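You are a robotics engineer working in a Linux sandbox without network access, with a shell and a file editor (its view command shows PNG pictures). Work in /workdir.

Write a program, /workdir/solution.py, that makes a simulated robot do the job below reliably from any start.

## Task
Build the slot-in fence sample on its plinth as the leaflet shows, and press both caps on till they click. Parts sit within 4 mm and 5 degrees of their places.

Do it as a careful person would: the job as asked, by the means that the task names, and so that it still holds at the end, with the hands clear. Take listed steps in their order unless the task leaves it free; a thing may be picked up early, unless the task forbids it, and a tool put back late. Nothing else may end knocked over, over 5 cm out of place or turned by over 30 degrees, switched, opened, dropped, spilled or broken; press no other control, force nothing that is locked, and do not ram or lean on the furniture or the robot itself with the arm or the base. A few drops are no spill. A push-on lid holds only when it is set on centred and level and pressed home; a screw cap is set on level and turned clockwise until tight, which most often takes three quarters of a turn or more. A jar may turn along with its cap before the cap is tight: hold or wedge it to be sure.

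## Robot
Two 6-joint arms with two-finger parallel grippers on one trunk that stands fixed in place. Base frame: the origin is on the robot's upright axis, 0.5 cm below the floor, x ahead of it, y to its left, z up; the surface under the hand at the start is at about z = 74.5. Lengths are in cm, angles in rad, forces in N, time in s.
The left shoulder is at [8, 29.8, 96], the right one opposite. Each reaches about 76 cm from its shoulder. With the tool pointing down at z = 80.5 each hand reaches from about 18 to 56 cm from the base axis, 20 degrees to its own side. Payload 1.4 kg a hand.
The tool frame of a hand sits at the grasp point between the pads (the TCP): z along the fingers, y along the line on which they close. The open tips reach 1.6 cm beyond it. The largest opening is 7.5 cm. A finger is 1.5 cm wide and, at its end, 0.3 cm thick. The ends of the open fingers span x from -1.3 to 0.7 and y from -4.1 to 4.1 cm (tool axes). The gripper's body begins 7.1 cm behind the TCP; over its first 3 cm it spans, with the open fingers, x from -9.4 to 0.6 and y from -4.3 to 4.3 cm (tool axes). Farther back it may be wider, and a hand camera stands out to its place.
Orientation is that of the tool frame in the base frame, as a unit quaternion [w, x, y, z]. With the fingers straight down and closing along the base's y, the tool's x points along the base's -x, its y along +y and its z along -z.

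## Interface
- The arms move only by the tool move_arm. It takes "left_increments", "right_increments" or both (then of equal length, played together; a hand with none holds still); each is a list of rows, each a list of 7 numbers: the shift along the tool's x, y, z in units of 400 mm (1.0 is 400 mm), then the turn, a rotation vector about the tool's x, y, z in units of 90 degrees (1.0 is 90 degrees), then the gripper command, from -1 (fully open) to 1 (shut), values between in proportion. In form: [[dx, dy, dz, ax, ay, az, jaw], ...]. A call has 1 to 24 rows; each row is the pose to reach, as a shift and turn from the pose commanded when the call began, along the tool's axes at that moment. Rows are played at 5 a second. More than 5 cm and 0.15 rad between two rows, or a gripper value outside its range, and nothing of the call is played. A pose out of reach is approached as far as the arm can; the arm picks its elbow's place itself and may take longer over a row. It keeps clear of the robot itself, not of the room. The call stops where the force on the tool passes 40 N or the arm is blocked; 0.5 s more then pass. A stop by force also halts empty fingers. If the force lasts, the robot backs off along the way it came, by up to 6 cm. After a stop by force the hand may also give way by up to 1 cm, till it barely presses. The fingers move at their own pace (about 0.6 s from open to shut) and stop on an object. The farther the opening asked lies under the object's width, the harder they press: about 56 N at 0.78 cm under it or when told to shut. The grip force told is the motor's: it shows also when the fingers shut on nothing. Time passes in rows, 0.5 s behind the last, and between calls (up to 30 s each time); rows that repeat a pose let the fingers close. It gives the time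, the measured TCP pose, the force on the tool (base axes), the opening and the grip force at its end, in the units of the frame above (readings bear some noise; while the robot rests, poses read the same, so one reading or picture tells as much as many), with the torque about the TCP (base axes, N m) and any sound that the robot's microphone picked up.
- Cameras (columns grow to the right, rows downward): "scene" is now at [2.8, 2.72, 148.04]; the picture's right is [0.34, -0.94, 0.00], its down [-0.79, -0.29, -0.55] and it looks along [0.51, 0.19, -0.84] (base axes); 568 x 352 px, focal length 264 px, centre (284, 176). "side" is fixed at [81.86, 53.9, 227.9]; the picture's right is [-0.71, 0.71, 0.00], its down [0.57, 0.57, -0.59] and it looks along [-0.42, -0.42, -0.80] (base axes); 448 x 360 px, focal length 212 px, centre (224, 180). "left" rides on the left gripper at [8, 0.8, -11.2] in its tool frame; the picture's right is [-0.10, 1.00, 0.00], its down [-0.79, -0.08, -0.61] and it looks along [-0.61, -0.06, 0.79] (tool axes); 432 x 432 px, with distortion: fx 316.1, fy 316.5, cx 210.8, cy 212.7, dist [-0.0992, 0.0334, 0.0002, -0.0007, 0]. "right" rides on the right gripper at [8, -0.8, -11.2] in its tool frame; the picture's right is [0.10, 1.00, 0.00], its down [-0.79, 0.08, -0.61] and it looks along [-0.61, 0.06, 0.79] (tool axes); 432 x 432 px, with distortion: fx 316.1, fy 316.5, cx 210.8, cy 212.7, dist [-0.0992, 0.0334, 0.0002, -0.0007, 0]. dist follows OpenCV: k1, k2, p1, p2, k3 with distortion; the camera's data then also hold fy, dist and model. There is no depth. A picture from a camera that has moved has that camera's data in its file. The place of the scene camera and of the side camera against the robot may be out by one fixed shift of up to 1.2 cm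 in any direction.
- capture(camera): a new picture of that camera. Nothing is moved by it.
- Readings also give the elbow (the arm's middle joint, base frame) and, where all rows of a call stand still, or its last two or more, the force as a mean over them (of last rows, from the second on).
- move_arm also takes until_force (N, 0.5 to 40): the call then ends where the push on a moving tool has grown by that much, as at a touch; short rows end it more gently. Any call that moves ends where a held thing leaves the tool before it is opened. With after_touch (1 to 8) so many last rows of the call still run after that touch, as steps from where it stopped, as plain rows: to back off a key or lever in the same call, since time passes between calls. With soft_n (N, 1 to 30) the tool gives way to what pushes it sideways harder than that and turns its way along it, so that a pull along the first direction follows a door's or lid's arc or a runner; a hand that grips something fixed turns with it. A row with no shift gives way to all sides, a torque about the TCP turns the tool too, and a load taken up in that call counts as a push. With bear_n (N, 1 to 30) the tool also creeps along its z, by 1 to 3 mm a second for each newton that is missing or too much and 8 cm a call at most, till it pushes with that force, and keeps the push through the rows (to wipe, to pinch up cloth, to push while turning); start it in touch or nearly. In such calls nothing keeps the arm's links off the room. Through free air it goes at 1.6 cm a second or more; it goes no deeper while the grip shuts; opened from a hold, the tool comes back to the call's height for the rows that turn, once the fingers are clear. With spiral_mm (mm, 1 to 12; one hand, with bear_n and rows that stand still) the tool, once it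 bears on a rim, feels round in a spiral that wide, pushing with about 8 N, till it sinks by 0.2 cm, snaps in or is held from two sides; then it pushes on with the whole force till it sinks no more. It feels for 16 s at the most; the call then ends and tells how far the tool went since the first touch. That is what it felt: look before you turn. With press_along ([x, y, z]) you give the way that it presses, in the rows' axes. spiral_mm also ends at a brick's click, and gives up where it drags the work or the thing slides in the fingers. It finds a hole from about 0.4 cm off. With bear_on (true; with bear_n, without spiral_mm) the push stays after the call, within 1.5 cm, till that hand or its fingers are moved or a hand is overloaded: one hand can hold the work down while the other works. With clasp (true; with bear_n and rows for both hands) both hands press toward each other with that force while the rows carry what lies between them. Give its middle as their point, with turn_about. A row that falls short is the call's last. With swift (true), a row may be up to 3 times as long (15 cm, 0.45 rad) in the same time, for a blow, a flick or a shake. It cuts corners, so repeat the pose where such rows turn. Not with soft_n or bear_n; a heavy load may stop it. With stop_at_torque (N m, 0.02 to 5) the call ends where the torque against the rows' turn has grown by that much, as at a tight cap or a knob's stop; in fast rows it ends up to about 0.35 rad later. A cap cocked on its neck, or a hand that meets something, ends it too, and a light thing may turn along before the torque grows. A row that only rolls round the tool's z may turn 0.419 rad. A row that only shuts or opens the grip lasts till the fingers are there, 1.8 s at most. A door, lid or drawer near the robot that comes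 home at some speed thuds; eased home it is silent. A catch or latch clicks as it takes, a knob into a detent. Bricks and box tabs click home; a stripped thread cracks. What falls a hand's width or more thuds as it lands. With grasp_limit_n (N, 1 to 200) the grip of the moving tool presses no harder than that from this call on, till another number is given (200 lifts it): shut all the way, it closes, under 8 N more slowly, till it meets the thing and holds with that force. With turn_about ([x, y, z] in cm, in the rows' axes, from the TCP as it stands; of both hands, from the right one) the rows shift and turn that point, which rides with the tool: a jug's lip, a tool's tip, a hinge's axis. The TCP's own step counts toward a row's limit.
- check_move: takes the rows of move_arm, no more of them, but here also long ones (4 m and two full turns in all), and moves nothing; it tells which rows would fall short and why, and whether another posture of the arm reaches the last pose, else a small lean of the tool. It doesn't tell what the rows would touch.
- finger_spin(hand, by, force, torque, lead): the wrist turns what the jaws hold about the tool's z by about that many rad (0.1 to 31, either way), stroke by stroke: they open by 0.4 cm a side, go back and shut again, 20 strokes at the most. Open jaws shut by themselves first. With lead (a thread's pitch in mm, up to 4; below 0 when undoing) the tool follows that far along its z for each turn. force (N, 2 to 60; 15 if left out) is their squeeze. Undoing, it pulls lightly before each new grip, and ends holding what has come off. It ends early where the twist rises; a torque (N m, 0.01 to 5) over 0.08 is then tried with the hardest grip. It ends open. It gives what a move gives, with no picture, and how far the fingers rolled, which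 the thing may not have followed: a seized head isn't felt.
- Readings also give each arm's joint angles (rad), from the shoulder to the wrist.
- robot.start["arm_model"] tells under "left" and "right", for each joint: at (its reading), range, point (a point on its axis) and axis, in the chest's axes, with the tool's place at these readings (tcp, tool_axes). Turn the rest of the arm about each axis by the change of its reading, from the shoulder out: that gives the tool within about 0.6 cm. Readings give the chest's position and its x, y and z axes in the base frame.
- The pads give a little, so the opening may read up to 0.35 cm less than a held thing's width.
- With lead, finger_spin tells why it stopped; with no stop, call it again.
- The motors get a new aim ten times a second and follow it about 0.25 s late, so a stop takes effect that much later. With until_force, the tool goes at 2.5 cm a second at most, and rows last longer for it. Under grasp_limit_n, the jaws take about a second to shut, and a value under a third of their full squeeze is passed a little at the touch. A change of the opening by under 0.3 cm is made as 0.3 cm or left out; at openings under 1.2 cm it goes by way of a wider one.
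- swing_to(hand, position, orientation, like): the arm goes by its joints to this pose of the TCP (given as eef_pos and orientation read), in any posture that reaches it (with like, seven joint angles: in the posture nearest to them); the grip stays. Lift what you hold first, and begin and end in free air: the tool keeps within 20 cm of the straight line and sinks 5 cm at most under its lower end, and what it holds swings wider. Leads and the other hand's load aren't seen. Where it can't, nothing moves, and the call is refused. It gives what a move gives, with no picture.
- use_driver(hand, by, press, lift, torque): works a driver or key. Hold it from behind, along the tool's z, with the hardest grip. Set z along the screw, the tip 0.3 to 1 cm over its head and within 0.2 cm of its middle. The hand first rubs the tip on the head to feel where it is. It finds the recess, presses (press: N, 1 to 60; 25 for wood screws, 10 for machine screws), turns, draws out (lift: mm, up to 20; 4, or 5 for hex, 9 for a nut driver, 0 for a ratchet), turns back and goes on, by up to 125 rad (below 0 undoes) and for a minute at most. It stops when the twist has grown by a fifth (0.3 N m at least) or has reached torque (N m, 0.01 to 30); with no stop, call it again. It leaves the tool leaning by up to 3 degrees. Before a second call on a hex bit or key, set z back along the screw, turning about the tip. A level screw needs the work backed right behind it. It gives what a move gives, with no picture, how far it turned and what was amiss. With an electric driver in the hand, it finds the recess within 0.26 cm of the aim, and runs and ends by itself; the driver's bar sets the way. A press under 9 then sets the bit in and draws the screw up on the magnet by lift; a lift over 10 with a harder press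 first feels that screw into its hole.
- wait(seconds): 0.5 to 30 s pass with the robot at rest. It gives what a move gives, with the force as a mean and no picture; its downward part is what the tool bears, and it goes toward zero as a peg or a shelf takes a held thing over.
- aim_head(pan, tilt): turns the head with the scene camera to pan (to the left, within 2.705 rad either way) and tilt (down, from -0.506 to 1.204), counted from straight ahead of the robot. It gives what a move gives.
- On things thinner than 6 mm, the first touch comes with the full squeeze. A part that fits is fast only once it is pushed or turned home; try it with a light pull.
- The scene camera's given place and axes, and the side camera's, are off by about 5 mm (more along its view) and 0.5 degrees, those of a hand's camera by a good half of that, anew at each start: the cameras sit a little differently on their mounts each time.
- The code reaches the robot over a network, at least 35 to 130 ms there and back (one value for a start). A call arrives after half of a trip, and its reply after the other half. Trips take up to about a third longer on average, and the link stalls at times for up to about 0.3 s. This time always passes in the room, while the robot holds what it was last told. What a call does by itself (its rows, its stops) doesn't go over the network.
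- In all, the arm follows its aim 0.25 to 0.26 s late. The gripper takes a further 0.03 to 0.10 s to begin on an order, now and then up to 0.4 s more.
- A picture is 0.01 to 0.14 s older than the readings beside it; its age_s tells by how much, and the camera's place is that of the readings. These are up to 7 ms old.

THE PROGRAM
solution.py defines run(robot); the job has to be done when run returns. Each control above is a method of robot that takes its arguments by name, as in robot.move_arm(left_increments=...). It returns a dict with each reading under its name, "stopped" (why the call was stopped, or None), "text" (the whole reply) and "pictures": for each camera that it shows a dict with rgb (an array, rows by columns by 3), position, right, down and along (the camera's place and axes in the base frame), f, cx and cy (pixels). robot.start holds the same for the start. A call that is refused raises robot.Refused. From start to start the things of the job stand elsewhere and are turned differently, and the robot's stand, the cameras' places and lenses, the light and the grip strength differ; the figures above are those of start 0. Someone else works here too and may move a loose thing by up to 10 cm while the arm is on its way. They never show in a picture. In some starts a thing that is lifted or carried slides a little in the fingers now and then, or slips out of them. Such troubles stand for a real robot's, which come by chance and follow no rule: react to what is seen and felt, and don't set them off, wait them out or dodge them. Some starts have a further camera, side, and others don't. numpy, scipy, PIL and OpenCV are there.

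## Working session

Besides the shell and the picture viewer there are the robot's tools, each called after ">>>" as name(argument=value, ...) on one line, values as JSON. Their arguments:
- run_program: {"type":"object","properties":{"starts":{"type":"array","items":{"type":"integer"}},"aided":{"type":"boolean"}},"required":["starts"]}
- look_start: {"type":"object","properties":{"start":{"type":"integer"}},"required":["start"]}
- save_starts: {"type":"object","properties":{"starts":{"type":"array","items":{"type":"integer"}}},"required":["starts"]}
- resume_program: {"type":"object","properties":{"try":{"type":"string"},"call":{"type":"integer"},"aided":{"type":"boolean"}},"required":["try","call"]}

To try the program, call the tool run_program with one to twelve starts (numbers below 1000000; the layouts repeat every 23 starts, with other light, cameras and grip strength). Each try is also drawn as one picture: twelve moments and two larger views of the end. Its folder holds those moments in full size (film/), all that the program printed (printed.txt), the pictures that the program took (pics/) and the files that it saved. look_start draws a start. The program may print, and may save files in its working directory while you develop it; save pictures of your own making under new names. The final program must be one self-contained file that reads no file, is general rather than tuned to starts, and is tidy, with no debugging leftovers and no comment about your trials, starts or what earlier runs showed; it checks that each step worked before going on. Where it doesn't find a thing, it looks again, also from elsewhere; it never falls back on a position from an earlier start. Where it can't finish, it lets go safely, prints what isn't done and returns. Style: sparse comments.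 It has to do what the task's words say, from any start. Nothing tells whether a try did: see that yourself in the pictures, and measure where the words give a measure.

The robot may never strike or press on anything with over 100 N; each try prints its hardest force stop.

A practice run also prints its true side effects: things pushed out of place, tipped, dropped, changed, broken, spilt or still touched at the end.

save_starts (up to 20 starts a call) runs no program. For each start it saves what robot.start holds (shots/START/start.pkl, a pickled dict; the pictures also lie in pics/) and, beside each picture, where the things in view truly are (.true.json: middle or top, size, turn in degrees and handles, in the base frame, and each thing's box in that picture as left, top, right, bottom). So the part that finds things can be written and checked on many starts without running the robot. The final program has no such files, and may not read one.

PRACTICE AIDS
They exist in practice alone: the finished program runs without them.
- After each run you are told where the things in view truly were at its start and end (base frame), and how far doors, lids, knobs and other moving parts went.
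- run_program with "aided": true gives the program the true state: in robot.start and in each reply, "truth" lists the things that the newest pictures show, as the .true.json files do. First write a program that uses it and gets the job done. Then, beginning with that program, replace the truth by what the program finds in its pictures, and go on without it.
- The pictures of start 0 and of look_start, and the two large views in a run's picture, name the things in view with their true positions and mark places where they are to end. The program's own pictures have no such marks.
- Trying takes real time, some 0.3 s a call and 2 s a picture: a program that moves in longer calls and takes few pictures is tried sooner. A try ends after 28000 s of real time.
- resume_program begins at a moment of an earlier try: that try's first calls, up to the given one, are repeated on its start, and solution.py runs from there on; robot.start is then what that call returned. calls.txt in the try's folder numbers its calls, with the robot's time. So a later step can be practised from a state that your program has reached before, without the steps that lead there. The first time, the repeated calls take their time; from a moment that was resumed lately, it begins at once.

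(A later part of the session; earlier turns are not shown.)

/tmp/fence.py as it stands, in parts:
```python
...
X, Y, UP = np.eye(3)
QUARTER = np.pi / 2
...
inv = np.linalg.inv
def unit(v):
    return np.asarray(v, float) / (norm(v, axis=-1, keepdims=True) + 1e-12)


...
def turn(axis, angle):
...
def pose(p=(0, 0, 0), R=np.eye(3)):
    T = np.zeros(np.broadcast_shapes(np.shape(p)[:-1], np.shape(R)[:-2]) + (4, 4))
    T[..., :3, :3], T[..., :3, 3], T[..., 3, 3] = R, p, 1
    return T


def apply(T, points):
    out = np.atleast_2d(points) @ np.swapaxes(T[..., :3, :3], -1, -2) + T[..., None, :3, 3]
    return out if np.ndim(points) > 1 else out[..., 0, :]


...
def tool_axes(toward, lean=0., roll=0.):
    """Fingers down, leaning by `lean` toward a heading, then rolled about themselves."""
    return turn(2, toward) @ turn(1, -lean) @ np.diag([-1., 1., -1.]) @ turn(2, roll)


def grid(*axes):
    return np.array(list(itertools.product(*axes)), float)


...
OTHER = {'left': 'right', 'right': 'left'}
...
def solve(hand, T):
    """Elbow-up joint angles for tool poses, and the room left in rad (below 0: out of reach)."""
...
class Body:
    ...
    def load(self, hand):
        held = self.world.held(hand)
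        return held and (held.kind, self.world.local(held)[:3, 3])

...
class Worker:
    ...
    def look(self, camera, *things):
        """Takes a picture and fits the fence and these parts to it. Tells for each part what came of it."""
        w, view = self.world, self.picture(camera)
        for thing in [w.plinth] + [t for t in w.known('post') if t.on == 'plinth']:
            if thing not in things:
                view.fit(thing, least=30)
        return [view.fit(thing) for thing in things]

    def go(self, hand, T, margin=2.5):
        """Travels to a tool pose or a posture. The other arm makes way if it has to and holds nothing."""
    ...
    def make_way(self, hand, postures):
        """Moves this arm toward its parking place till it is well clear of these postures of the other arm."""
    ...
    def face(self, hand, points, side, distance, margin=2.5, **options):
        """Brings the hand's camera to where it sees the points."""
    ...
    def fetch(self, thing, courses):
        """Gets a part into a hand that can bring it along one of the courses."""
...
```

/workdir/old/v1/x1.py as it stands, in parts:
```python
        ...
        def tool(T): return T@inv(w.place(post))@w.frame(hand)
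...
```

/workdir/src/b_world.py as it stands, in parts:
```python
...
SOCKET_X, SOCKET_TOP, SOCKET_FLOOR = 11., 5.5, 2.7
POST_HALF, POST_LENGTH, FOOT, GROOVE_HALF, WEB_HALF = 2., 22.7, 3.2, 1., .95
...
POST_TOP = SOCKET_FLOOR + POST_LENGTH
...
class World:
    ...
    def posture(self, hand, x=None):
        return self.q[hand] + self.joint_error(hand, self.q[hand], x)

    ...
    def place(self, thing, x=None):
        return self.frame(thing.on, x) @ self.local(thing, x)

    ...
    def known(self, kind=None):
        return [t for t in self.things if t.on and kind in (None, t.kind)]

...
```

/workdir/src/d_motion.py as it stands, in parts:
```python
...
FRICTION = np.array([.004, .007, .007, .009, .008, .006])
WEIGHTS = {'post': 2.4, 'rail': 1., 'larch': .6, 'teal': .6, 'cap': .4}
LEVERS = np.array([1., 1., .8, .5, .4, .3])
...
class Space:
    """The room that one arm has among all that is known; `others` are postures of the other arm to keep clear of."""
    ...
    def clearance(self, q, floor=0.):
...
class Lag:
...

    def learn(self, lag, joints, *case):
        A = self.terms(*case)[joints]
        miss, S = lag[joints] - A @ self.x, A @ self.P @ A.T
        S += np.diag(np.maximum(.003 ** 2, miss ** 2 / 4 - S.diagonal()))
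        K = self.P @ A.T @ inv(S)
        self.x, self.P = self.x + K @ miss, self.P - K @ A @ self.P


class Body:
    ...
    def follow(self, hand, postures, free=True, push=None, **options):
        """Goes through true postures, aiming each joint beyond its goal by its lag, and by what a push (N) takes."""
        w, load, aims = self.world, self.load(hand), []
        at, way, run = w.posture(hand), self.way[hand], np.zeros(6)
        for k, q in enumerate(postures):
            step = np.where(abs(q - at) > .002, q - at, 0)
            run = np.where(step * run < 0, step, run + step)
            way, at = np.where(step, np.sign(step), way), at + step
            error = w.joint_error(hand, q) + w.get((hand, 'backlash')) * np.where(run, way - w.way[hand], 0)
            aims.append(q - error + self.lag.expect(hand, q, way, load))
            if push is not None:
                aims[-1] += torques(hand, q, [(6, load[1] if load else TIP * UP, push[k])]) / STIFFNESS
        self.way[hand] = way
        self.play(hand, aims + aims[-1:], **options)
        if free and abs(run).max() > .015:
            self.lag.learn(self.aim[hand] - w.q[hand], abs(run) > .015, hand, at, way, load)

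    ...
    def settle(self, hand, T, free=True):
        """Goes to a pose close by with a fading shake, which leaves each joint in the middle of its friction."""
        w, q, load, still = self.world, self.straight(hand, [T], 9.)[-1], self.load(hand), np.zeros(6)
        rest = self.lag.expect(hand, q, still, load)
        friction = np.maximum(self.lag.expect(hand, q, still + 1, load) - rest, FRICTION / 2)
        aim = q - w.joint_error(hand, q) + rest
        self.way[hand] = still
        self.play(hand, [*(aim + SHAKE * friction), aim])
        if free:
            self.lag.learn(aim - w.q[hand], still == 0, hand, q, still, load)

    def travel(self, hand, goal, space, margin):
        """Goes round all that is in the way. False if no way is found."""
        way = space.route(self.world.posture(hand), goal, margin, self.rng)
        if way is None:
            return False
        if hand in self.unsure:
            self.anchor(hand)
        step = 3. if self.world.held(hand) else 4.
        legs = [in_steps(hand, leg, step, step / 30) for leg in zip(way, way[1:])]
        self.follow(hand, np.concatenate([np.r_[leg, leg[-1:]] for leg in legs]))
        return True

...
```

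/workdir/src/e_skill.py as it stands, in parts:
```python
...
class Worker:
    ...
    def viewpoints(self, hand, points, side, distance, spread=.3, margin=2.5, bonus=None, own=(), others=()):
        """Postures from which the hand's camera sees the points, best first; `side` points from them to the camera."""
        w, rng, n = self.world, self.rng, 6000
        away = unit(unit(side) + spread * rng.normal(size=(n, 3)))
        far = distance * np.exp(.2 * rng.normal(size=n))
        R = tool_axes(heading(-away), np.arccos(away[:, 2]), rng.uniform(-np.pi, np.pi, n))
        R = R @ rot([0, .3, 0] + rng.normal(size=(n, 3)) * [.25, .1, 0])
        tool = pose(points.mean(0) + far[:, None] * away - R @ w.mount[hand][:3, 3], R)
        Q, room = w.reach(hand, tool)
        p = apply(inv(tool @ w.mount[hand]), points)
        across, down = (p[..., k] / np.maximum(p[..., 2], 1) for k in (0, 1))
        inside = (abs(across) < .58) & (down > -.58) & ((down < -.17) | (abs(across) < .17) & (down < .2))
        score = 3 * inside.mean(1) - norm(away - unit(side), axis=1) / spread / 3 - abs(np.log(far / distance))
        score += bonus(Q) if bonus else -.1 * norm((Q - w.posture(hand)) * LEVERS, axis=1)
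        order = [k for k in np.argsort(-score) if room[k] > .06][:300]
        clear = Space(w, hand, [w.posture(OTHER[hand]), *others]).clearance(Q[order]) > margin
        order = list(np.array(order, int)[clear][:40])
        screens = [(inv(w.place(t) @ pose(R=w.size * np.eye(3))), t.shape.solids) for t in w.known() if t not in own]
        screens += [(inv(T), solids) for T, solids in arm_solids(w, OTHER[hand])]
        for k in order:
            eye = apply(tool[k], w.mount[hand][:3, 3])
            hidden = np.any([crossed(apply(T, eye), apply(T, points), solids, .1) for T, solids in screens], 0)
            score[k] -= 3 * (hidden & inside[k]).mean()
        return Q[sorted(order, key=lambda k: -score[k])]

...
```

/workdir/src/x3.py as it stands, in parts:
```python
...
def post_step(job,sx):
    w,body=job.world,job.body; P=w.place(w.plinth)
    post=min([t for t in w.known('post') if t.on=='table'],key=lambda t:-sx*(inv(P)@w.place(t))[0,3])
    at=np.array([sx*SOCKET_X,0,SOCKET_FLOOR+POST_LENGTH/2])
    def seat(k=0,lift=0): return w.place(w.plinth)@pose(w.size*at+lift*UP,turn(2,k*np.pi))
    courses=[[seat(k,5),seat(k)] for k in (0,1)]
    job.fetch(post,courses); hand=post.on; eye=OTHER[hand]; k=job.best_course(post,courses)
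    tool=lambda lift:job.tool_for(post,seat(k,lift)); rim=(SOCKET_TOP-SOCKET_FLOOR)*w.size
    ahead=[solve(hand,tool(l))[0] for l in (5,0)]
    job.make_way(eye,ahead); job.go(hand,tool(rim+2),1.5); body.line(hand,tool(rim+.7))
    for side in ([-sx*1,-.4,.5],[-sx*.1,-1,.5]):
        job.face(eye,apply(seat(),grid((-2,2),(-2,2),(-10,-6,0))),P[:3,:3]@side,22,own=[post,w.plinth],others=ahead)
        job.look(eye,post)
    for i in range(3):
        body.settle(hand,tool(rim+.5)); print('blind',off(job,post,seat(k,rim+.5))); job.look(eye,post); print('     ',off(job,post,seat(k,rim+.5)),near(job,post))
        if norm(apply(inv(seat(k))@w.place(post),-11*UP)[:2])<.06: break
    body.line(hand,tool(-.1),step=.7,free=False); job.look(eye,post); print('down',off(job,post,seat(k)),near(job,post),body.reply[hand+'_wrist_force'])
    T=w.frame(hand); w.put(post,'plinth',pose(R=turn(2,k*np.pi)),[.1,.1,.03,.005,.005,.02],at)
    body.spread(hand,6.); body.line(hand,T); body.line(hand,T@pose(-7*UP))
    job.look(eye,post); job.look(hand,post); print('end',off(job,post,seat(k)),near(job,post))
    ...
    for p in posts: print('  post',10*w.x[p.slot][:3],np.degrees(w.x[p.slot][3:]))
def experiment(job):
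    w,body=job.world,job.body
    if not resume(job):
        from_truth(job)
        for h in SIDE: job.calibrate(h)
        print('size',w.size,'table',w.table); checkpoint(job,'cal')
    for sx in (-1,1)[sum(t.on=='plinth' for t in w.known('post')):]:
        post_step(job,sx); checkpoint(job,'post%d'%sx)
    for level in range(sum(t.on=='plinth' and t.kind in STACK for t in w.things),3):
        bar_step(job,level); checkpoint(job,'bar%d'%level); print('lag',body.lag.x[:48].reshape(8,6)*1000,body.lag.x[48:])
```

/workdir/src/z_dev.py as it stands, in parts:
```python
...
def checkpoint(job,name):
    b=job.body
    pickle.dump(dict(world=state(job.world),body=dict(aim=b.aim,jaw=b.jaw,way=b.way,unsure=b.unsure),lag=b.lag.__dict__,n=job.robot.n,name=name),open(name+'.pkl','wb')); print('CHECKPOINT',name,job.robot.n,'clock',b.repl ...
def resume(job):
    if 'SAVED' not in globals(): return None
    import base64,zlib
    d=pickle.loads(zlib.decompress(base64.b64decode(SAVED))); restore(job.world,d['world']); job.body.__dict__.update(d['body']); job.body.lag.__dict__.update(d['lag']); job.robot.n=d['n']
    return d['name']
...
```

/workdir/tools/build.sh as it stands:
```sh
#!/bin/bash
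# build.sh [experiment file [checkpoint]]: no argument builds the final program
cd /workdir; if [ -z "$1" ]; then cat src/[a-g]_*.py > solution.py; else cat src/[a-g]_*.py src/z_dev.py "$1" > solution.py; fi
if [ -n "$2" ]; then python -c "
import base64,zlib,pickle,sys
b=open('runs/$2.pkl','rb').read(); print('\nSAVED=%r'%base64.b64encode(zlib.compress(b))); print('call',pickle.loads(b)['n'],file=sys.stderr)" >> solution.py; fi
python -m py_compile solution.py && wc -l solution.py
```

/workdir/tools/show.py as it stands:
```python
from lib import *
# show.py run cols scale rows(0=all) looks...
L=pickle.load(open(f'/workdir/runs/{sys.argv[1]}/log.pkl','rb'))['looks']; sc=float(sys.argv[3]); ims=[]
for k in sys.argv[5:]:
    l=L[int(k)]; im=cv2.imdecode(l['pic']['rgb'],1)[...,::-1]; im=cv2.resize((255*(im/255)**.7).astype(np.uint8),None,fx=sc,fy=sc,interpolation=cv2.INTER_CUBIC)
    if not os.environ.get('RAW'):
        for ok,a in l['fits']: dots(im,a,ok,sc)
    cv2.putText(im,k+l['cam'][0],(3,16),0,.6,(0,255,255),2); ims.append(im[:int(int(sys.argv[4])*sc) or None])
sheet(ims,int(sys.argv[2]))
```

>>> run_program(starts=[0], aided=true)

```text
start 0: the program ran to its end; ended at 150 s after 76 calls; force stops 0; side effects: slot post1 is still touched; picture: runs/010_start0/film.png
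truly, at the start (base frame, cm): fence plinth middle [53.3, 24.2, 77.2], turned -76.0 degrees; grooved post middle [53.1, 55.9, 85.7], turned -74.0 degrees; grooved post middle [61.6, -1.1, 85.7], turned -93.0 degrees; fence rail middle [35.7, 51.8, 75.4], turned -75.0 degrees; larch slat middle [38.4, -7.5, 76.0], turned -94.0 degrees; larch slat middle [21.1, 42.3, 76.0], turned -49.0 degrees; larch slat middle [57.0, -5.5, 76.0], turned -76.0 degrees; teal slat middle [41.3, 51.5, 76.0], turned -85.0 degrees; larch slat middle [45.7, 58.6, 76.0], turned -79.0 degrees; fence rail middle [51.9, -10.5, 75.4], turned -83.0 degrees; pyramid cap middle [36.6, 24.5, 75.6], turned -101.0 degrees; pyramid cap middle [41.7, 14.3, 75.6], turned -83.0 degrees; fence sample leaflet middle [70.4, 33.5, 86.8], turned -73.0 degrees
truly, at the end (base frame, cm): fence plinth middle [53.3, 24.2, 77.2], turned -76.0 degrees; grooved post middle [50.7, 34.7, 88.4], turned -76.0 degrees; grooved post middle [56.0, 13.7, 91.9], turned -77.0 degrees; fence rail middle [35.7, 51.8, 75.4], turned -75.0 degrees; larch slat middle [38.4, -7.5, 76.0], turned -94.0 degrees; larch slat middle [21.1, 42.3, 76.0], turned -49.0 degrees; larch slat middle [57.0, -5.5, 76.0], turned -76.0 degrees; teal slat middle [41.3, 51.5, 76.0], turned -85.0 degrees; larch slat middle [45.7, 58.6, 76.0], turned -79.0 degrees; fence rail middle [51.9, -10.5, 75.4], turned -83.0 degrees; pyramid cap middle [36.6, 24.5, 75.6], turned -101.0 degrees; pyramid cap middle [41.7, 14.3, 75.6], turned -83.0 degrees; fence sample leaflet middle [70.4, 33.5, 86.8], turned -73.0 degrees

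  look 12 @ 32 r plinth n391 s3.5 0.99 z2
  look 13 @ 34 r plinth n332 s1.9 1.00 z9
  look 14 @ 36 r plinth n297 s2.7 0.90 z1
  look 15 @ 38 r plinth n348 s2.0 0.92 z1
size 0.9839930635642271 table 74.70421726724993
CHECKPOINT cal 40 clock 81.9 real 61
fetch post [53.1  55.9  85.82] cost 0.16 left tip -0 None
  look 16 @ 42 l post n79 s6.8 1.00 z4
  look 17 @ 44 l post n61 s6.0 0.84 z1
  took post left off [-0.05  0.11  0.06] opening 3.9 3.8277330172648436
  look 18 @ 52 r plinth n157 s4.6 0.92 z5 | post n110 s4.8 0.97 z2
  look 19 @ 54 r plinth n201 s3.1 0.98 z1 | post n107 s1.5 0.94 z2
blind off mm [ 0.25 -1.28 -1.52] deg [-0.32 -0.04 -0.02]
  look 20 @ 56 r plinth n198 s0.5 0.96 z0 | post n106 s1.1 0.98 z3
      off mm [-0.35 -1.39 -1.93] deg [-0.39  0.04 -0.02] true [50.7, 34.8, 91.4] y-77.0 t1
blind off mm [-0.6  -0.2  -1.23] deg [-0.33  0.07  0.11]
  look 21 @ 58 r plinth n198 s0.4 0.98 z0 | post n107 s0.8 0.94 z5
      off mm [ 0.13 -0.11 -1.09] deg [-0.29  0.02 -0.06] true [50.8, 34.7, 91.5] y-77.0 t1
blind off mm [ 0.29 -0.94 -2.  ] deg [-0.38  0.09 -0.03]
  look 22 @ 60 r plinth n198 s0.4 0.95 z0 | post n106 s0.8 0.97 z0
      off mm [ 0.43 -0.83 -2.01] deg [-0.4   0.07 -0.11] true [50.8, 34.7, 91.4] y-77.0 t1
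  look 23 @ 62 r plinth n192 s0.3 0.93 z0 | post! n83 s1.0 0.22 z1
down off mm [ 0.98 10.46 22.09] deg [ 4.47 -0.11  0.07] true [51.8, 34.9, 91.1] y-76.0 t5 [-2.3, -0.5, 3.8]
  look 24 @ 65 r plinth n200 s0.3 0.98 z0 | post n108 s2.1 0.91 z1
  look 25 @ 66 l post n74 s3.2 0.96 z4
end off mm [-0.14 -0.01 -0.17] deg [-0.16 -0.25 -0.13] true [50.7, 34.7, 88.4] y-76.0 t0
CHECKPOINT post-1 66 clock 128.6 real 107
fetch post [61.6  -1.1  85.85] cost 0.04 left tip -0 None
  look 26 @ 69 l post n83 s7.1 0.94 z8
  look 27 @ 71 l post n63 s6.5 0.89 z2
  took post left off [0.08 0.02 0.  ] opening 3.9 3.8361970321286636
Traceback (most recent call last):
  File "solution.py", line 1134, in run
    try: experiment(job)
         ~~~~~~~~~~^^^^^
  File "solution.py", line 1205, in experiment
    post_step(job,sx); checkpoint(job,'post%d'%sx)
    ~~~~~~~~~^^^^^^^^
  File "solution.py", line 1152, in post_step
    job.face(eye,apply(seat(),grid((-2,2),(-2,2),(-10,-6,0))),P[:3,:3]@side,22,own=[post,w.plinth],others=ahead)
    ~~~~~~~~^^^^^^^^^^^^^^^^^^^^^^^^^^^^^^^^^^^^^^^^^^^^^^^^^^^^^^^^^^^^^^^^^^^^^^^^^^^^^^^^^^^^^^^^^^^^^^^^^^^^
  File "solution.py", line 929, in face
    raise Trouble('no place to look from')
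<run_path>.Trouble: no place to look from
```

```bash
cd /workdir/tools; export OMP_NUM_THREADS=1; cat > moves.py <<'EOF'
from lib import *
M=pickle.load(open(f'/workdir/runs/{sys.argv[1]}/log.pkl','rb'))['moves']; a,b=int(sys.argv[2]),int(sys.argv[3]); hand=sys.argv[4]
f=lambda v:' '.join('%4.0f'%x for x in np.clip(1000*v,-999,9999))
for m in M:
    if a<=m['n']<=b and m['h']==hand:
        print('%3d r%2d'%(m['n'],len(m['aims'])),''.join('-0+'[int(k)+1] for k in m['way']),'dq',f(m['q']-m['q0']),'| lag',f(m['aims'][-1]-m['q']),'| res',f(m['aims'][-1]-m['q']-m['expect']),m['F'],'%.1f'%m['op'])
EOF
python moves.py 010_start0 0 80 left
```

```text
  2 r14 ----+- dq -999 -342  -24  -83   13  -82 | lag   -6  -14    8   -9   -1   -7 | res   -2   -4   19    4   -9   -0 [1.5, 1.9, 0.7] 7.5
  7 r16 +++--+ dq 1039   64  885 -999 -734 1913 | lag    1    7    8  -12   -6    9 | res   -3   -4   -2   -1    4    3 [-0.3, 0.3, 1.9] 7.5
  9 r20 ++-++- dq  436  555 -999 1103  728 -999 | lag    4   11  -10   12   13  -11 | res    0    0    0    2    7   -5 [-2.6, 0.6, -0.8] 7.5
 11 r 7 +-+-++ dq  133 -476 1004 -965  206  454 | lag    3  -10    7  -10    8    6 | res    0    3   -2    2   -2   -2 [2.0, -0.1, 0.2] 7.5
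 13 r 8 -+-+-- dq -451   44 -164  252 -740 -859 | lag   -5   13  -16   16  -11   -8 | res   -0    3   -6    2   -2   -0 [-0.3, -1.3, -1.0] 7.5
 16 r26 ++-++- dq 1220  551 -189  410 1533 -999 | lag    4    8   -1    5   11  -10 | res    1   -3   10   -5    1   -2 [-1.0, 1.5, 0.8] 7.5
 19 r31 +++-++ dq -999  319 -912  504 -999  763 | lag    5   20   -5    1   12    7 | res    2    9  -13    9    1   -1 [-1.3, -0.9, 0.5] 7.5
 21 r20 +-+-++ dq   28 -680  565 -310  122 2522 | lag    7  -16    9  -13   11   11 | res    3   -2    1   -4   -1    3 [1.8, 1.1, 1.1] 7.5
 23 r14 --+++- dq -999 -377   68  144  620 -999 | lag   -4  -10    6   13    4   -6 | res    0    1   -2   -0   -6    2 [-0.1, 0.3, 0.7] 7.5
 41 r14 +++--- dq  684  323  829 -999 -405 -153 | lag    6   11   10  -13   -9   -7 | res    2   -0    3    1   -1    1 [-0.4, 0.5, 2.2] 7.5
 43 r 5 ++--++ dq   93  293 -244  -65   89   35 | lag    5   14  -13  -12   13    9 | res    0    2   -2    1    4    1 [-1.7, -0.6, 1.2] 5.6
 45 r 6 ++-+++ dq   33  166 -189   26   26   12 | lag    7   15  -13   17   20    8 | res    3    1   -2   -2   11    0 [-2.3, -1.1, 0.7] 5.6
 46 r 2 ++-+++ dq    0    0    0    0    4    3 | lag    7   15  -13   17   16    5 | res    3    1   -2   -1    6   -3 [-3.1, -0.5, 1.7] 3.9
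 47 r 4 +--+++ dq    2 -112  -28  142    1    2 | lag    3  -33  -26  -29    5    6 | res   -2   -2   -2    1   -1   -2 [-0.8, 0.4, -3.9] 3.9
 48 r18 +-+-++ dq  548 -384  348   22  468  171 | lag   -0  -26   -4  -60    7    6 | res   -5    0   -0    3   -4   -2 [1.9, 0.0, -2.9] 3.9
 49 r 2 -++--+ dq   -7   38   26  -64   -9    0 | lag   -6    3   -7  -57   -3    6 | res   -1    4   -3    4    3   -1 [-0.1, 0.2, -0.9] 3.9
 55 r15 000000 dq    2   14   -4    7   16   13 | lag   -3  -13  -15  -48    2   -2 | res   -3    1   -2   -5   -1   -2 [0.6, 0.5, -3.8] 3.9
 57 r15 000000 dq    1    2   -5    2    2   -2 | lag   -1  -15  -12  -51    2    2 | res   -0   -2    2   -6   -1    2 [0.7, -0.1, -1.3] 3.9
 59 r15 000000 dq    2    0    4   -2    2    0 | lag   -2  -15  -16  -49    2   -0 | res   -2   -2   -2   -3   -1   -0 [0.1, 0.0, -2.3] 3.9
 61 r 6 0++-00 dq   -2   96   33 -217    7  -12 | lag    1   20    8  -13   -3   12 | res    1   21   12   50   -6   12 [-2.3, -0.5, 3.8] 3.9
 63 r 2 0++-00 dq   -1    2    0   -5    1    1 | lag    1   10    7   -7   -1   -1 | res    1   -2    0    5   -1   -1 [-0.6, -0.3, 0.3] 6.0
 64 r 6 +-++++ dq   62 -309  222  101   54   16 | lag    4  -12   13    6   10   11 | res   -0    0    5  -11    1    3 [1.4, 0.7, -0.8] 6.0
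 68 r18 ++--++ dq  800  705 -608 -150  498   89 | lag    1   11   -9   -8    9    5 | res   -3   -3    2    4   -1   -3 [-1.6, 1.5, 1.8] 7.5
 70 r 4 -+-+-- dq -110  189 -298   83 -107  -38 | lag   -5   10   -5   16  -12   -6 | res    0   -5    7    0   -3    2 [-2.4, 2.3, -0.4] 5.6
 72 r 6 -+-+-- dq  -56  122 -210   81  -54  -13 | lag   -5   15  -13   19  -15   -6 | res   -0    0   -2    3   -6    2 [-3.7, 2.1, 1.3] 5.6
 73 r 2 -+-+-- dq   -2    1   -3    3   -3   -1 | lag   -3   14  -10   16  -12   -5 | res    2   -1    1   -0   -2    3 [-3.1, 2.2, 0.5] 3.9
 74 r 4 ---+-- dq   -1  -96   -5  105    0   -2 | lag   -4  -38  -25  -34   -6   -6 | res    1   -1   -1   -3   -0    2 [-0.5, 0.6, -4.2] 3.9
 75 r16 +-+++- dq -121 -377  513  -89  157   44 | lag    6  -39   -1  -43   16   -5 | res    2   -8    3  -15    0    3 [2.0, -0.1, -3.2] 3.9
 76 r 2 +++-++ dq    0   28   12  -60    3    7 | lag    2   -1   -0  -60   14    6 | res   -2    1    3   -4   -2   -2 [0.1, 0.6, -1.0] 3.9
```

```bash
cd /workdir && python - <<'EOF'
s=open('src/d_motion.py').read()
s=s.replace('''    def learn(self, lag, joints, *case):''','''    def forget(self, hand):
        """Drops what held only near the posture that the arm is leaving."""
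        local = np.arange(18, 24) + 24 * (hand == 'right')
        self.x[local] = self.P[local] = self.P[:, local] = 0
        self.P[local, local] = LOCAL_LAG ** 2

    def learn(self, lag, noise, joints, *case):''')
s=s.replace("np.maximum(.003 ** 2, miss","np.maximum(noise ** 2, miss")
s=s.replace("self.lag.learn(self.aim[hand] - w.q[hand], abs","self.lag.learn(self.aim[hand] - w.q[hand], .0045, abs")
s=s.replace("self.lag.learn(aim - w.q[hand], still","self.lag.learn(aim - w.q[hand], .0014, still")
s=s.replace("WEIGHTS = {","LOCAL_LAG = np.array([.0015, .002, .002, .004, .002, .002])\nWEIGHTS = {")
s=s.replace("        step = 3. if self.world.held","        self.lag.forget(hand)\n        step = 3. if self.world.held")
open('src/d_motion.py','w').write(s)
s=open('src/e_skill.py').read()
s=s.replace("away = unit(unit(side) + spread * rng.normal(size=(n, 3)))","away = unit(unit(side) + spread * rng.normal(size=(n, 3)) * rng.choice([1, 1, 2.2], (n, 1)))")
s=s.replace("w, rng, n = self.world, self.rng, 6000","w, rng, n = self.world, self.rng, 9000")
s=s.replace('''        order = [k for k in np.argsort(-score) if room[k] > .06][:300]
        clear = Space(w, hand, [w.posture(OTHER[hand]), *others]).clearance(Q[order]) > margin
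        order = list(np.array(order, int)[clear][:40])
''','''        space, order = Space(w, hand, [w.posture(OTHER[hand]), *others]), []
        for some in np.array_split(np.argsort(-score)[room[np.argsort(-score)] > .06], 20):
            if len(order) < 40 and len(some):
                order += list(some[space.clearance(Q[some]) > margin][:40])
''')
open('src/e_skill.py','w').write(s)
s=open('src/x3.py').read()
s=s.replace("for i in range(3):\n        body.settle(hand,tool(rim","for i in range(4):\n        body.settle(hand,tool(rim")
open('src/x3.py','w').write(s)
EOF
tools/build.sh src/x3.py 010_start0/post-1
```

```text
1218 solution.pycall 66
```

>>> resume_program(try="010_start0", call=66, aided=true)

```text
start 0: the program ran to its end; ended at 307 s after 99 calls; force stops 0; side effects: slot larch2 is still touched; picture: runs/011_start0/film.png
truly, at the start (base frame, cm): fence plinth middle [53.3, 24.2, 77.2], turned -76.0 degrees; grooved post middle [53.1, 55.9, 85.7], turned -74.0 degrees; grooved post middle [61.6, -1.1, 85.7], turned -93.0 degrees; fence rail middle [35.7, 51.8, 75.4], turned -75.0 degrees; larch slat middle [38.4, -7.5, 76.0], turned -94.0 degrees; larch slat middle [21.1, 42.3, 76.0], turned -49.0 degrees; larch slat middle [57.0, -5.5, 76.0], turned -76.0 degrees; teal slat middle [41.3, 51.5, 76.0], turned -85.0 degrees; larch slat middle [45.7, 58.6, 76.0], turned -79.0 degrees; fence rail middle [51.9, -10.5, 75.4], turned -83.0 degrees; pyramid cap middle [36.6, 24.5, 75.6], turned -101.0 degrees; pyramid cap middle [41.7, 14.3, 75.6], turned -83.0 degrees; fence sample leaflet middle [70.4, 33.5, 86.8], turned -73.0 degrees
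truly, at the end (base frame, cm): fence plinth middle [53.3, 24.2, 77.2], turned -76.0 degrees; grooved post middle [50.8, 34.7, 88.4], turned -76.0 degrees; grooved post middle [55.9, 13.6, 88.4], turned -76.0 degrees; fence rail middle [53.4, 24.1, 81.0], turned 104.0 degrees; larch slat middle [38.4, -7.5, 76.0], turned -94.0 degrees; larch slat middle [53.5, 24.0, 100.8], turned -77.0 degrees; larch slat middle [57.0, -5.5, 76.0], turned -76.0 degrees; teal slat middle [41.3, 51.5, 76.0], turned -85.0 degrees; larch slat middle [45.7, 58.6, 76.0], turned -79.0 degrees; fence rail middle [51.9, -10.5, 75.4], turned -83.0 degrees; pyramid cap middle [36.6, 24.5, 75.6], turned -101.0 degrees; pyramid cap middle [41.7, 14.3, 75.6], turned -83.0 degrees; fence sample leaflet middle [70.4, 33.5, 86.8], turned -73.0 degrees
.07 -23.    14.38  13.55  -0.66]
 [  0.1   -0.45  -0.24  -1.35   0.41   0.66]
 [  4.     5.69   6.83   5.76   7.64   5.27]
 [ 50.    83.58  41.68  18.01  46.84  50.18]
 [  0.   -21.69 -16.9  -15.74   0.75   2.16]
 [ -0.52   0.01  -3.     4.54   0.16   0.31]] [2.38 0.61 0.6  0.6  0.4 ]
fetch larch [21.1  42.3  76.08] cost 1.61 left tip -0 [36.8  23.08 85.01]
  look 24 @ 136 l larch n79 s6.9 1.00 z2
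  look 25 @ 138 l larch n61 s7.1 0.95 z0
  took larch left off [ 0.03  0.04 -0.01] opening 1.69 1.6641195750223208
  look 26 @ 145 r plinth n180 s2.0 0.92 z3 | larch n100 s6.6 0.86 z1
  look 27 @ 147 r plinth n173 s1.2 0.90 z1 | post n32 s0.4 0.87 z1 | larch n67 s5.3 0.84 z0
  took larch right off [-0.05  0.06 -0.04] opening 2.86 2.845742941902075
CHECKPOINT held1 151 clock 284.5 real 231
grip right [[ 0.    1.    0.  ]
 [ 0.2  -1.18 -0.  ]]
  look 28 @ 156 r larch n55 s9.1 0.91 z1
  look 29 @ 158 l plinth n171 s1.7 0.99 z1 | post n93 s1.1 0.86 z2 | post n45 s0.5 0.96 z1 | larch n91 s3.2 0.74 z16
ends mm [-0.94 -1.89  2.59] [-0.95 -2.41  0.54] roll -0.3
  look 30 @ 160 l plinth n39 s1.0 0.94 z0 | post! n82 s0.9 0.51 z4 | post n64 s0.4 0.83 z1 | larch n69 s1.3 0.63 z2
ends mm [-1.49 -2.12  3.3 ] [-1.5  -2.46  0.98] roll -0.3
blind ends mm [-0.05  0.24  3.25] [-0.06 -0.05  1.44] roll -0.5
  look 31 @ 162 l plinth n39 s0.3 1.00 z0 | post! n82 s0.7 0.42 z3 | post n63 s0.3 0.82 z1 | larch n69 s0.8 0.65 z3
      ends mm [0.37 0.6  2.61] [0.37 0.26 0.97] roll -0.4 true [53.5, 24.0, 101.5] y-77.0 t1
  look 32 @ 163 r larch n55 s3.2 0.91 z1
      ends mm [0.33 0.58 2.64] [0.32 0.3  0.92] roll -0.5
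CHECKPOINT hover1 163 clock 304.6 real 252
  look 33 @ 165 l plinth n39 s0.2 1.00 z0 | post n82 s0.6 0.67 z2 | post n55 s0.2 0.89 z0 | larch! n72 s0.9 0.59 z7
enter ends mm [0.37 0.35 8.3 ] [0.35 0.45 5.98] roll -0.8 true [53.5, 24.0, 100.8] y-77.0 t1 [1.0, 1.0, 1.4] [([50.8, 34.7, 88.4], -76.0, 0, [77.2, 99.6]), ([55.9, 13.6, 88.4], -76.0, 0, [77.2, 99.6])]
Traceback (most recent call last):
  File "solution.py", line 1143, in run
    try: experiment(job)
         ~~~~~~~~~~^^^^^
  File "solution.py", line 1216, in experiment
    bar_step(job,level); checkpoint(job,'bar%d'%level); print('lag',body.lag.x[:48].reshape(8,6)*1000,body.lag.x[48:])
    ~~~~~~~~^^^^^^^^^^^
  File "solution.py", line 1202, in bar_step
    if w.place(bar)[2,3]>slot(job,top-.45)[2,3]: raise Trouble('hangs')
                                                 ^^^^^^^^^^^^^^^^^^^^^^
<run_path>.Trouble: hangs
```

```bash
cd /workdir; sed -n 1,60p runs/011_start0/printed.txt | cut -c1-210; cd tools; export OMP_NUM_THREADS=1; python show.py 011_start0 3 1.25 330 26 28 29 31 33 27
```

```text
fetch post [61.6  -1.1  85.85] cost 0.04 left tip -0 None
  look 0 @ 69 l post n81 s7.0 0.93 z6
  look 1 @ 71 l post n64 s6.5 0.89 z2
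  took post left off [0.05 0.05 0.1 ] opening 3.9 3.8361970321286636
  look 2 @ 78 r plinth n134 s2.5 0.81 z6 | post n103 s3.1 0.87 z1
  look 3 @ 80 r plinth n215 s1.6 0.98 z3 | post n99 s1.1 0.95 z2
blind off mm [-0.54 -0.53 -1.31] deg [-0.07  0.19 -0.17]
  look 4 @ 82 r plinth n219 s0.3 0.98 z0 | post n95 s1.3 0.95 z3
      off mm [-0.81 -0.77 -2.02] deg [-0.15  0.31 -0.19] true [55.9, 13.7, 91.5] y-76.0 t1
blind off mm [-0.27  0.18 -0.64] deg [-0.1  -0.04  0.1 ]
  look 5 @ 84 r plinth n217 s0.3 1.00 z0 | post n96 s1.1 0.98 z4
      off mm [-0.46  0.06 -1.3 ] deg [-0.28  0.04  0.06] true [55.9, 13.7, 91.5] y-76.0 t1
blind off mm [-1.06 -0.19 -1.94] deg [-0.41  0.22  0.17]
  look 6 @ 86 r plinth n217 s0.2 0.98 z0 | post n96 s0.9 0.97 z3
      off mm [-0.72 -0.11 -2.01] deg [-0.43  0.18  0.08] true [55.9, 13.6, 91.5] y-76.0 t1
blind off mm [-0.67 -0.11 -1.23] deg [-0.3  -0.    0.09]
  look 7 @ 88 r plinth n219 s0.4 1.00 z0 | post n95 s1.6 0.98 z1
      off mm [-0.74 -0.02 -0.86] deg [-0.25  0.    0.1 ] true [55.9, 13.7, 91.7] y-76.0 t1
  look 8 @ 90 r plinth n182 s0.2 0.98 z0 | post! n76 s1.3 0.24 z8
down off mm [-0.54  5.36 21.11] deg [ 2.91 -1.5   1.16] true [56.3, 13.8, 90.9] y-75.0 t2 [-2.3, 1.2, 3.7]
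  look 9 @ 93 r plinth n229 s0.2 1.00 z0 | post n98 s2.7 0.96 z1
  look 10 @ 94 l post n76 s2.7 0.99 z4
end off mm [ 0.1  -0.47 -0.14] deg [-0.18 -0.31 -0.23] true [55.9, 13.6, 88.4] y-76.0 t0
CHECKPOINT post1 94 clock 175.5 real 131
fetch rail [35.7  51.8  75.53] cost 1.51 left tip -0 [40.91 14.85 90.8 ]
  look 11 @ 97 l rail n84 s8.2 0.99 z3
  look 12 @ 99 l rail n126 s9.7 0.95 z2
  took rail left off [-0.02  0.05  0.01] opening 1.71 1.6656669789155825
  look 13 @ 106 r plinth n194 s1.6 1.00 z2 | post n105 s0.5 0.90 z1 | rail n91 s5.9 0.91 z3
  look 14 @ 108 r plinth n216 s1.2 0.91 z3 | post n39 s0.4 1.00 z0 | post n55 s0.3 0.79 z0 | rail n95 s5.0 0.95 z0
  took rail right off [ 0.   -0.07  0.06] opening 1.68 1.6656669789155825
CHECKPOINT held0 112 clock 212.7 real 165
grip right [[ 0.   -1.   -0.  ]
 [-2.12  1.18 -0.  ]]
  look 15 @ 116 r rail n84 s9.0 0.76 z1
  look 16 @ 118 l plinth n152 s2.1 0.97 z2 | post n83 s1.3 0.93 z9 | post n52 s0.5 1.00 z3 | rail n75 s3.1 0.94 z4
ends mm [-0.08  0.36 -1.51] [-0.13 -3.59  0.46] roll 0.1
  look 17 @ 120 l plinth n130 s1.2 1.00 z1 | post n109 s0.6 0.86 z0 | post n43 s0.4 0.82 z0 | rail n78 s0.7 0.89 z6
ends mm [-1.76 -0.5  -0.4 ] [-1.78 -3.43  0.82] roll 0.1
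blind ends mm [-3.02 -3.43  0.29] [-3.03 -2.42  0.41] roll -0.2
  look 18 @ 122 l plinth n130 s0.3 0.98 z0 | post n108 s0.5 0.87 z0 | post n47 s0.3 0.73 z0 | rail n78 s1.0 0.83 z2
      ends mm [-3.08 -3.55  0.67] [-3.09 -2.08  0.55] roll -0.1 true [53.0, 24.4, 100.9] y104.0 t1
  look 19 @ 123 r rail n86 s3.5 0.77 z0
      ends mm [-3.09 -3.54  0.68] [-3.09 -2.09  0.61] roll -0.2
blind ends mm [-0.36 -0.07 -0.43] [-0.37 -0.01 -1.05] roll -0.1
  look 20 @ 125 l plinth n128 s0.2 1.00 z0 | post n109 s0.5 0.83 z0 | post n45 s0.2 0.76 z0 | rail n78 s0.8 0.79 z1
      ends mm [-0.42 -0.12 -0.48] [-0.42  0.06 -1.12] roll -0.0 true [53.4, 24.2, 100.7] y104.0 t1
CHECKPOINT hover0 125 clock 236.4 real 188
  look 21 @ 127 l plinth n127 s0.2 0.91 z0 | post n109 s0.4 0.83 z0 | post n46 s0.2 0.71 z0 | rail n73 s0.7 0.75 z2
enter ends mm [ 0.07 -0.22  2.78] [ 0.07 -0.07  2.71] roll -0.3 true [53.4, 24.2, 99.7] y104.0 t1 [0.8, 0.3, 1.9] [([50.7, 34.7, 88.4], -76.0, 0, [77.2, 99.6]), ([55.9, 13.6, 88.4], -76.0, 0, [77.2, 99.6])]
  look 22 @ 129 l plinth n107 s0.2 0.97 z0 | post n110 s0.4 0.77 z0 | post n79 s0.2 0.64 z1 | rail! n17 s0.7 0.24 z0
down ends mm [0.29 0.37 2.57] [0.28 0.02 1.41] roll -0.2 true [53.4, 24.3, 82.6] y104.0 t1 [-3.9, -3.1, 1.9] [([50.8, 34.7, 88.4], -76.0, 0, [77.2, 99.6]), ([56.0, 13.7, 88.4], -77.0, 1, [77.2, 99.6])]
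  look 23 @ 132 r plinth n157 s5.5 0.82 z2 | post! n94 s0.9 0.47 z7 | rail n80 s3.3 0.99 z2
end ends mm [-0.47  0.42 -1.15] [-0.47  0.43 -0.74] roll 0.4 true [53.4, 24.1, 81.0] y104.0 t0 [([50.8, 34.7, 88.4], -76.0, 0, [77.2, 99.6]), ([55.9, 13.7, 88.4], -76.0, 0, [77.2, 99.6])] [([53.3, 24.2, 77.2], 
  post [ 0.79 -0.13  0.02] [-0.06 -0.1   0.01]
  post [-0.09 -0.36 -0.16] [ 0.   -0.13  0.53]
CHECKPOINT bar0 132 clock 245.5 real 198
lag [[  4.22   6.16   6.43   9.46   9.16   7.82]
 [ 50.    79.4   51.1   25.81  41.04  48.13]
 [  0.   -21.07 -23.    14.38  13.55  -0.66]
```

View /workdir/v/a.png

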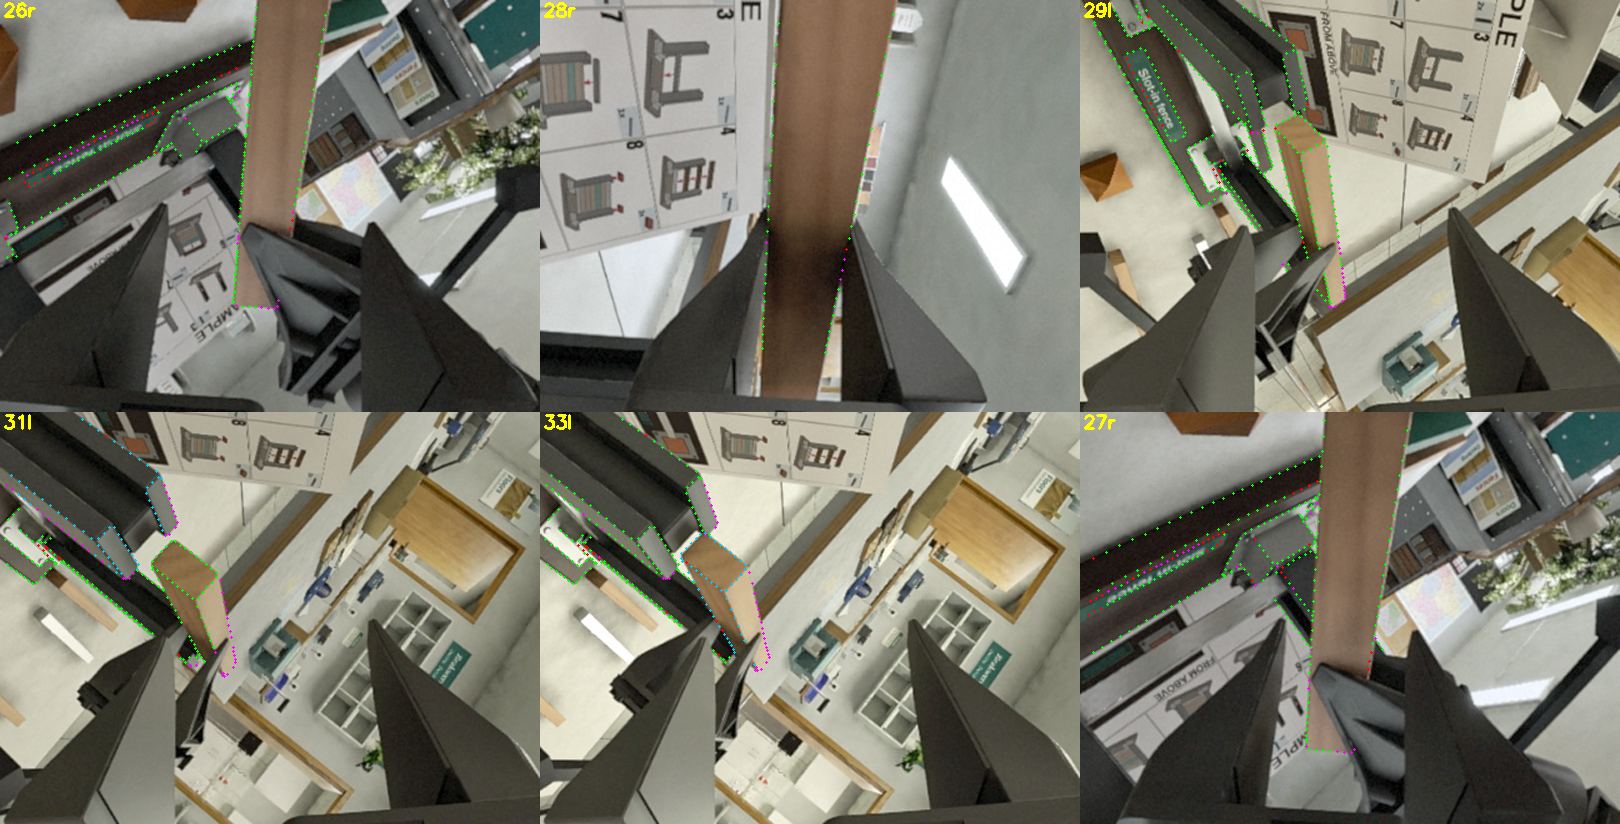

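```bash
cd /workdir; head -3 runs/011_start0/calls.txt | cut -c1-150; tail -2 runs/011_start0/calls.txt | cut -c1-150; python - <<'EOF'
s=open('src/x3.py').read()
s=s[:s.index('def experiment')]+'''def experiment(job):
    w,body=job.world,job.body; resume(job); P=w.place(w.plinth); s=w.size
    post=min(w.known('post'),key=lambda t:t.scaled[0]); pts=apply(w.place(post),s*grid((-2,2),(-2,2),[POST_LENGTH/2]))
    for side in ([0,-.3,1],[-1,-.2,1],[1,-.3,.8],[-1,0,.1]):
        job.face('left',pts,P[:3,:3]@side,11,margin=1.5,spread=.15,own=[post]); job.look('left',post)
    cap=min(w.known('cap'),key=lambda t:(inv(P)@w.place(t))[0,3]); at=np.array([-SOCKET_X,0,POST_TOP+.2])
    job.fetch(cap,[[P@pose(s*at+l*UP,turn(2,k*QUARTER)) for l in (3,0)] for k in range(4)])
    hand=cap.on; eye=OTHER[hand]; checkpoint(job,'cap')
    job.make_way(eye,[solve(hand,pose([36,15,100],tool_axes(-.9,1.5)))[0]])
    job.go(hand,pose([36,15,100],tool_axes(-.9,1.5)))
    for side in ([0,0,-1],[.6,0,-1],[0,.6,-1],[-.6,0,-1],[0,-.6,-1]):
        C=w.place(cap); job.face(eye,apply(C,grid((-2,2),(-2,2),[-1])),C[:3,:3]@side,15,margin=1.5,spread=.15,own=[cap]); job.look(eye,cap)
'''
open('src/x4.py','w').write(s)
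EOF
tools/build.sh src/x4.py 011_start0/bar0
```

```text
1 0.8 s swing_to
2 4.2 s move_arm
3 4.9 s swing_to
164 306.5 s move_arm
165 306.6 s capture
1220 solution.pycall 132
```

>>> resume_program(try="011_start0", call=132, aided=true)

```text
start 0: the program ran to its end; ended at 321 s after 33 calls; force stops 0; side effects: slot cap0 is still touched; picture: runs/012_start0/film.png
truly, at the start (base frame, cm): fence plinth middle [53.3, 24.2, 77.2], turned -76.0 degrees; grooved post middle [53.1, 55.9, 85.7], turned -74.0 degrees; grooved post middle [61.6, -1.1, 85.7], turned -93.0 degrees; fence rail middle [35.7, 51.8, 75.4], turned -75.0 degrees; larch slat middle [38.4, -7.5, 76.0], turned -94.0 degrees; larch slat middle [21.1, 42.3, 76.0], turned -49.0 degrees; larch slat middle [57.0, -5.5, 76.0], turned -76.0 degrees; teal slat middle [41.3, 51.5, 76.0], turned -85.0 degrees; larch slat middle [45.7, 58.6, 76.0], turned -79.0 degrees; fence rail middle [51.9, -10.5, 75.4], turned -83.0 degrees; pyramid cap middle [36.6, 24.5, 75.6], turned -101.0 degrees; pyramid cap middle [41.7, 14.3, 75.6], turned -83.0 degrees; fence sample leaflet middle [70.4, 33.5, 86.8], turned -73.0 degrees
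truly, at the end (base frame, cm): fence plinth middle [53.3, 24.2, 77.2], turned -76.0 degrees; grooved post middle [50.7, 34.7, 88.4], turned -77.0 degrees; grooved post middle [55.9, 13.6, 88.4], turned -76.0 degrees; fence rail middle [53.3, 24.1, 81.0], turned 104.0 degrees; larch slat middle [38.4, -7.5, 76.0], turned -94.0 degrees; larch slat middle [21.1, 42.3, 76.0], turned -49.0 degrees; larch slat middle [57.0, -5.5, 76.0], turned -76.0 degrees; teal slat middle [41.3, 51.5, 76.0], turned -85.0 degrees; larch slat middle [45.7, 58.6, 76.0], turned -79.0 degrees; fence rail middle [51.9, -10.5, 75.4], turned -83.0 degrees; pyramid cap middle [37.3, 14.6, 100.0], turned 129.0 degrees; pyramid cap middle [41.7, 14.3, 75.6], turned -83.0 degrees; fence sample leaflet middle [70.4, 33.5, 86.8], turned -73.0 degrees
  look 0 @ 134 l plinth n138 s1.2 0.96 z2 | post n139 s1.4 0.96 z5
  look 1 @ 136 l plinth n115 s1.3 0.95 z1 | post n91 s0.5 1.00 z2 | post n135 s1.2 0.79 z4
  look 2 @ 139 l post n114 s4.0 0.88 z1
  look 3 @ 142 l post! n46 s3.0 0.39 z3
fetch cap [36.6  24.5  75.76] cost 0.18 left tip -0 None
  look 4 @ 147 l plinth n161 s2.2 1.00 z1 | cap n84 s5.6 0.98 z5
  look 5 @ 149 l plinth n113 s1.5 0.89 z1 | cap n114 s5.3 0.87 z1
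  took cap left off [ 0.01  0.12 -0.03] opening 4.55 4.638265100179885
CHECKPOINT cap 152 clock 294.1 real 120
  look 6 @ 157 r cap n95 s3.9 0.78 z2
  look 7 @ 159 r cap n133 s2.9 0.99 z4
  look 8 @ 161 r cap n93 s2.0 0.97 z1
  look 9 @ 163 r cap n122 s2.9 1.00 z5
  look 10 @ 165 r cap n92 s1.5 0.77 z8
```

```bash
cd /workdir/tools; export OMP_NUM_THREADS=1; RAW=1 python show.py 012_start0 4 1.1 340 0 1 2 3 4 5 6 7 8 9 10
```

```text
(no output)
```

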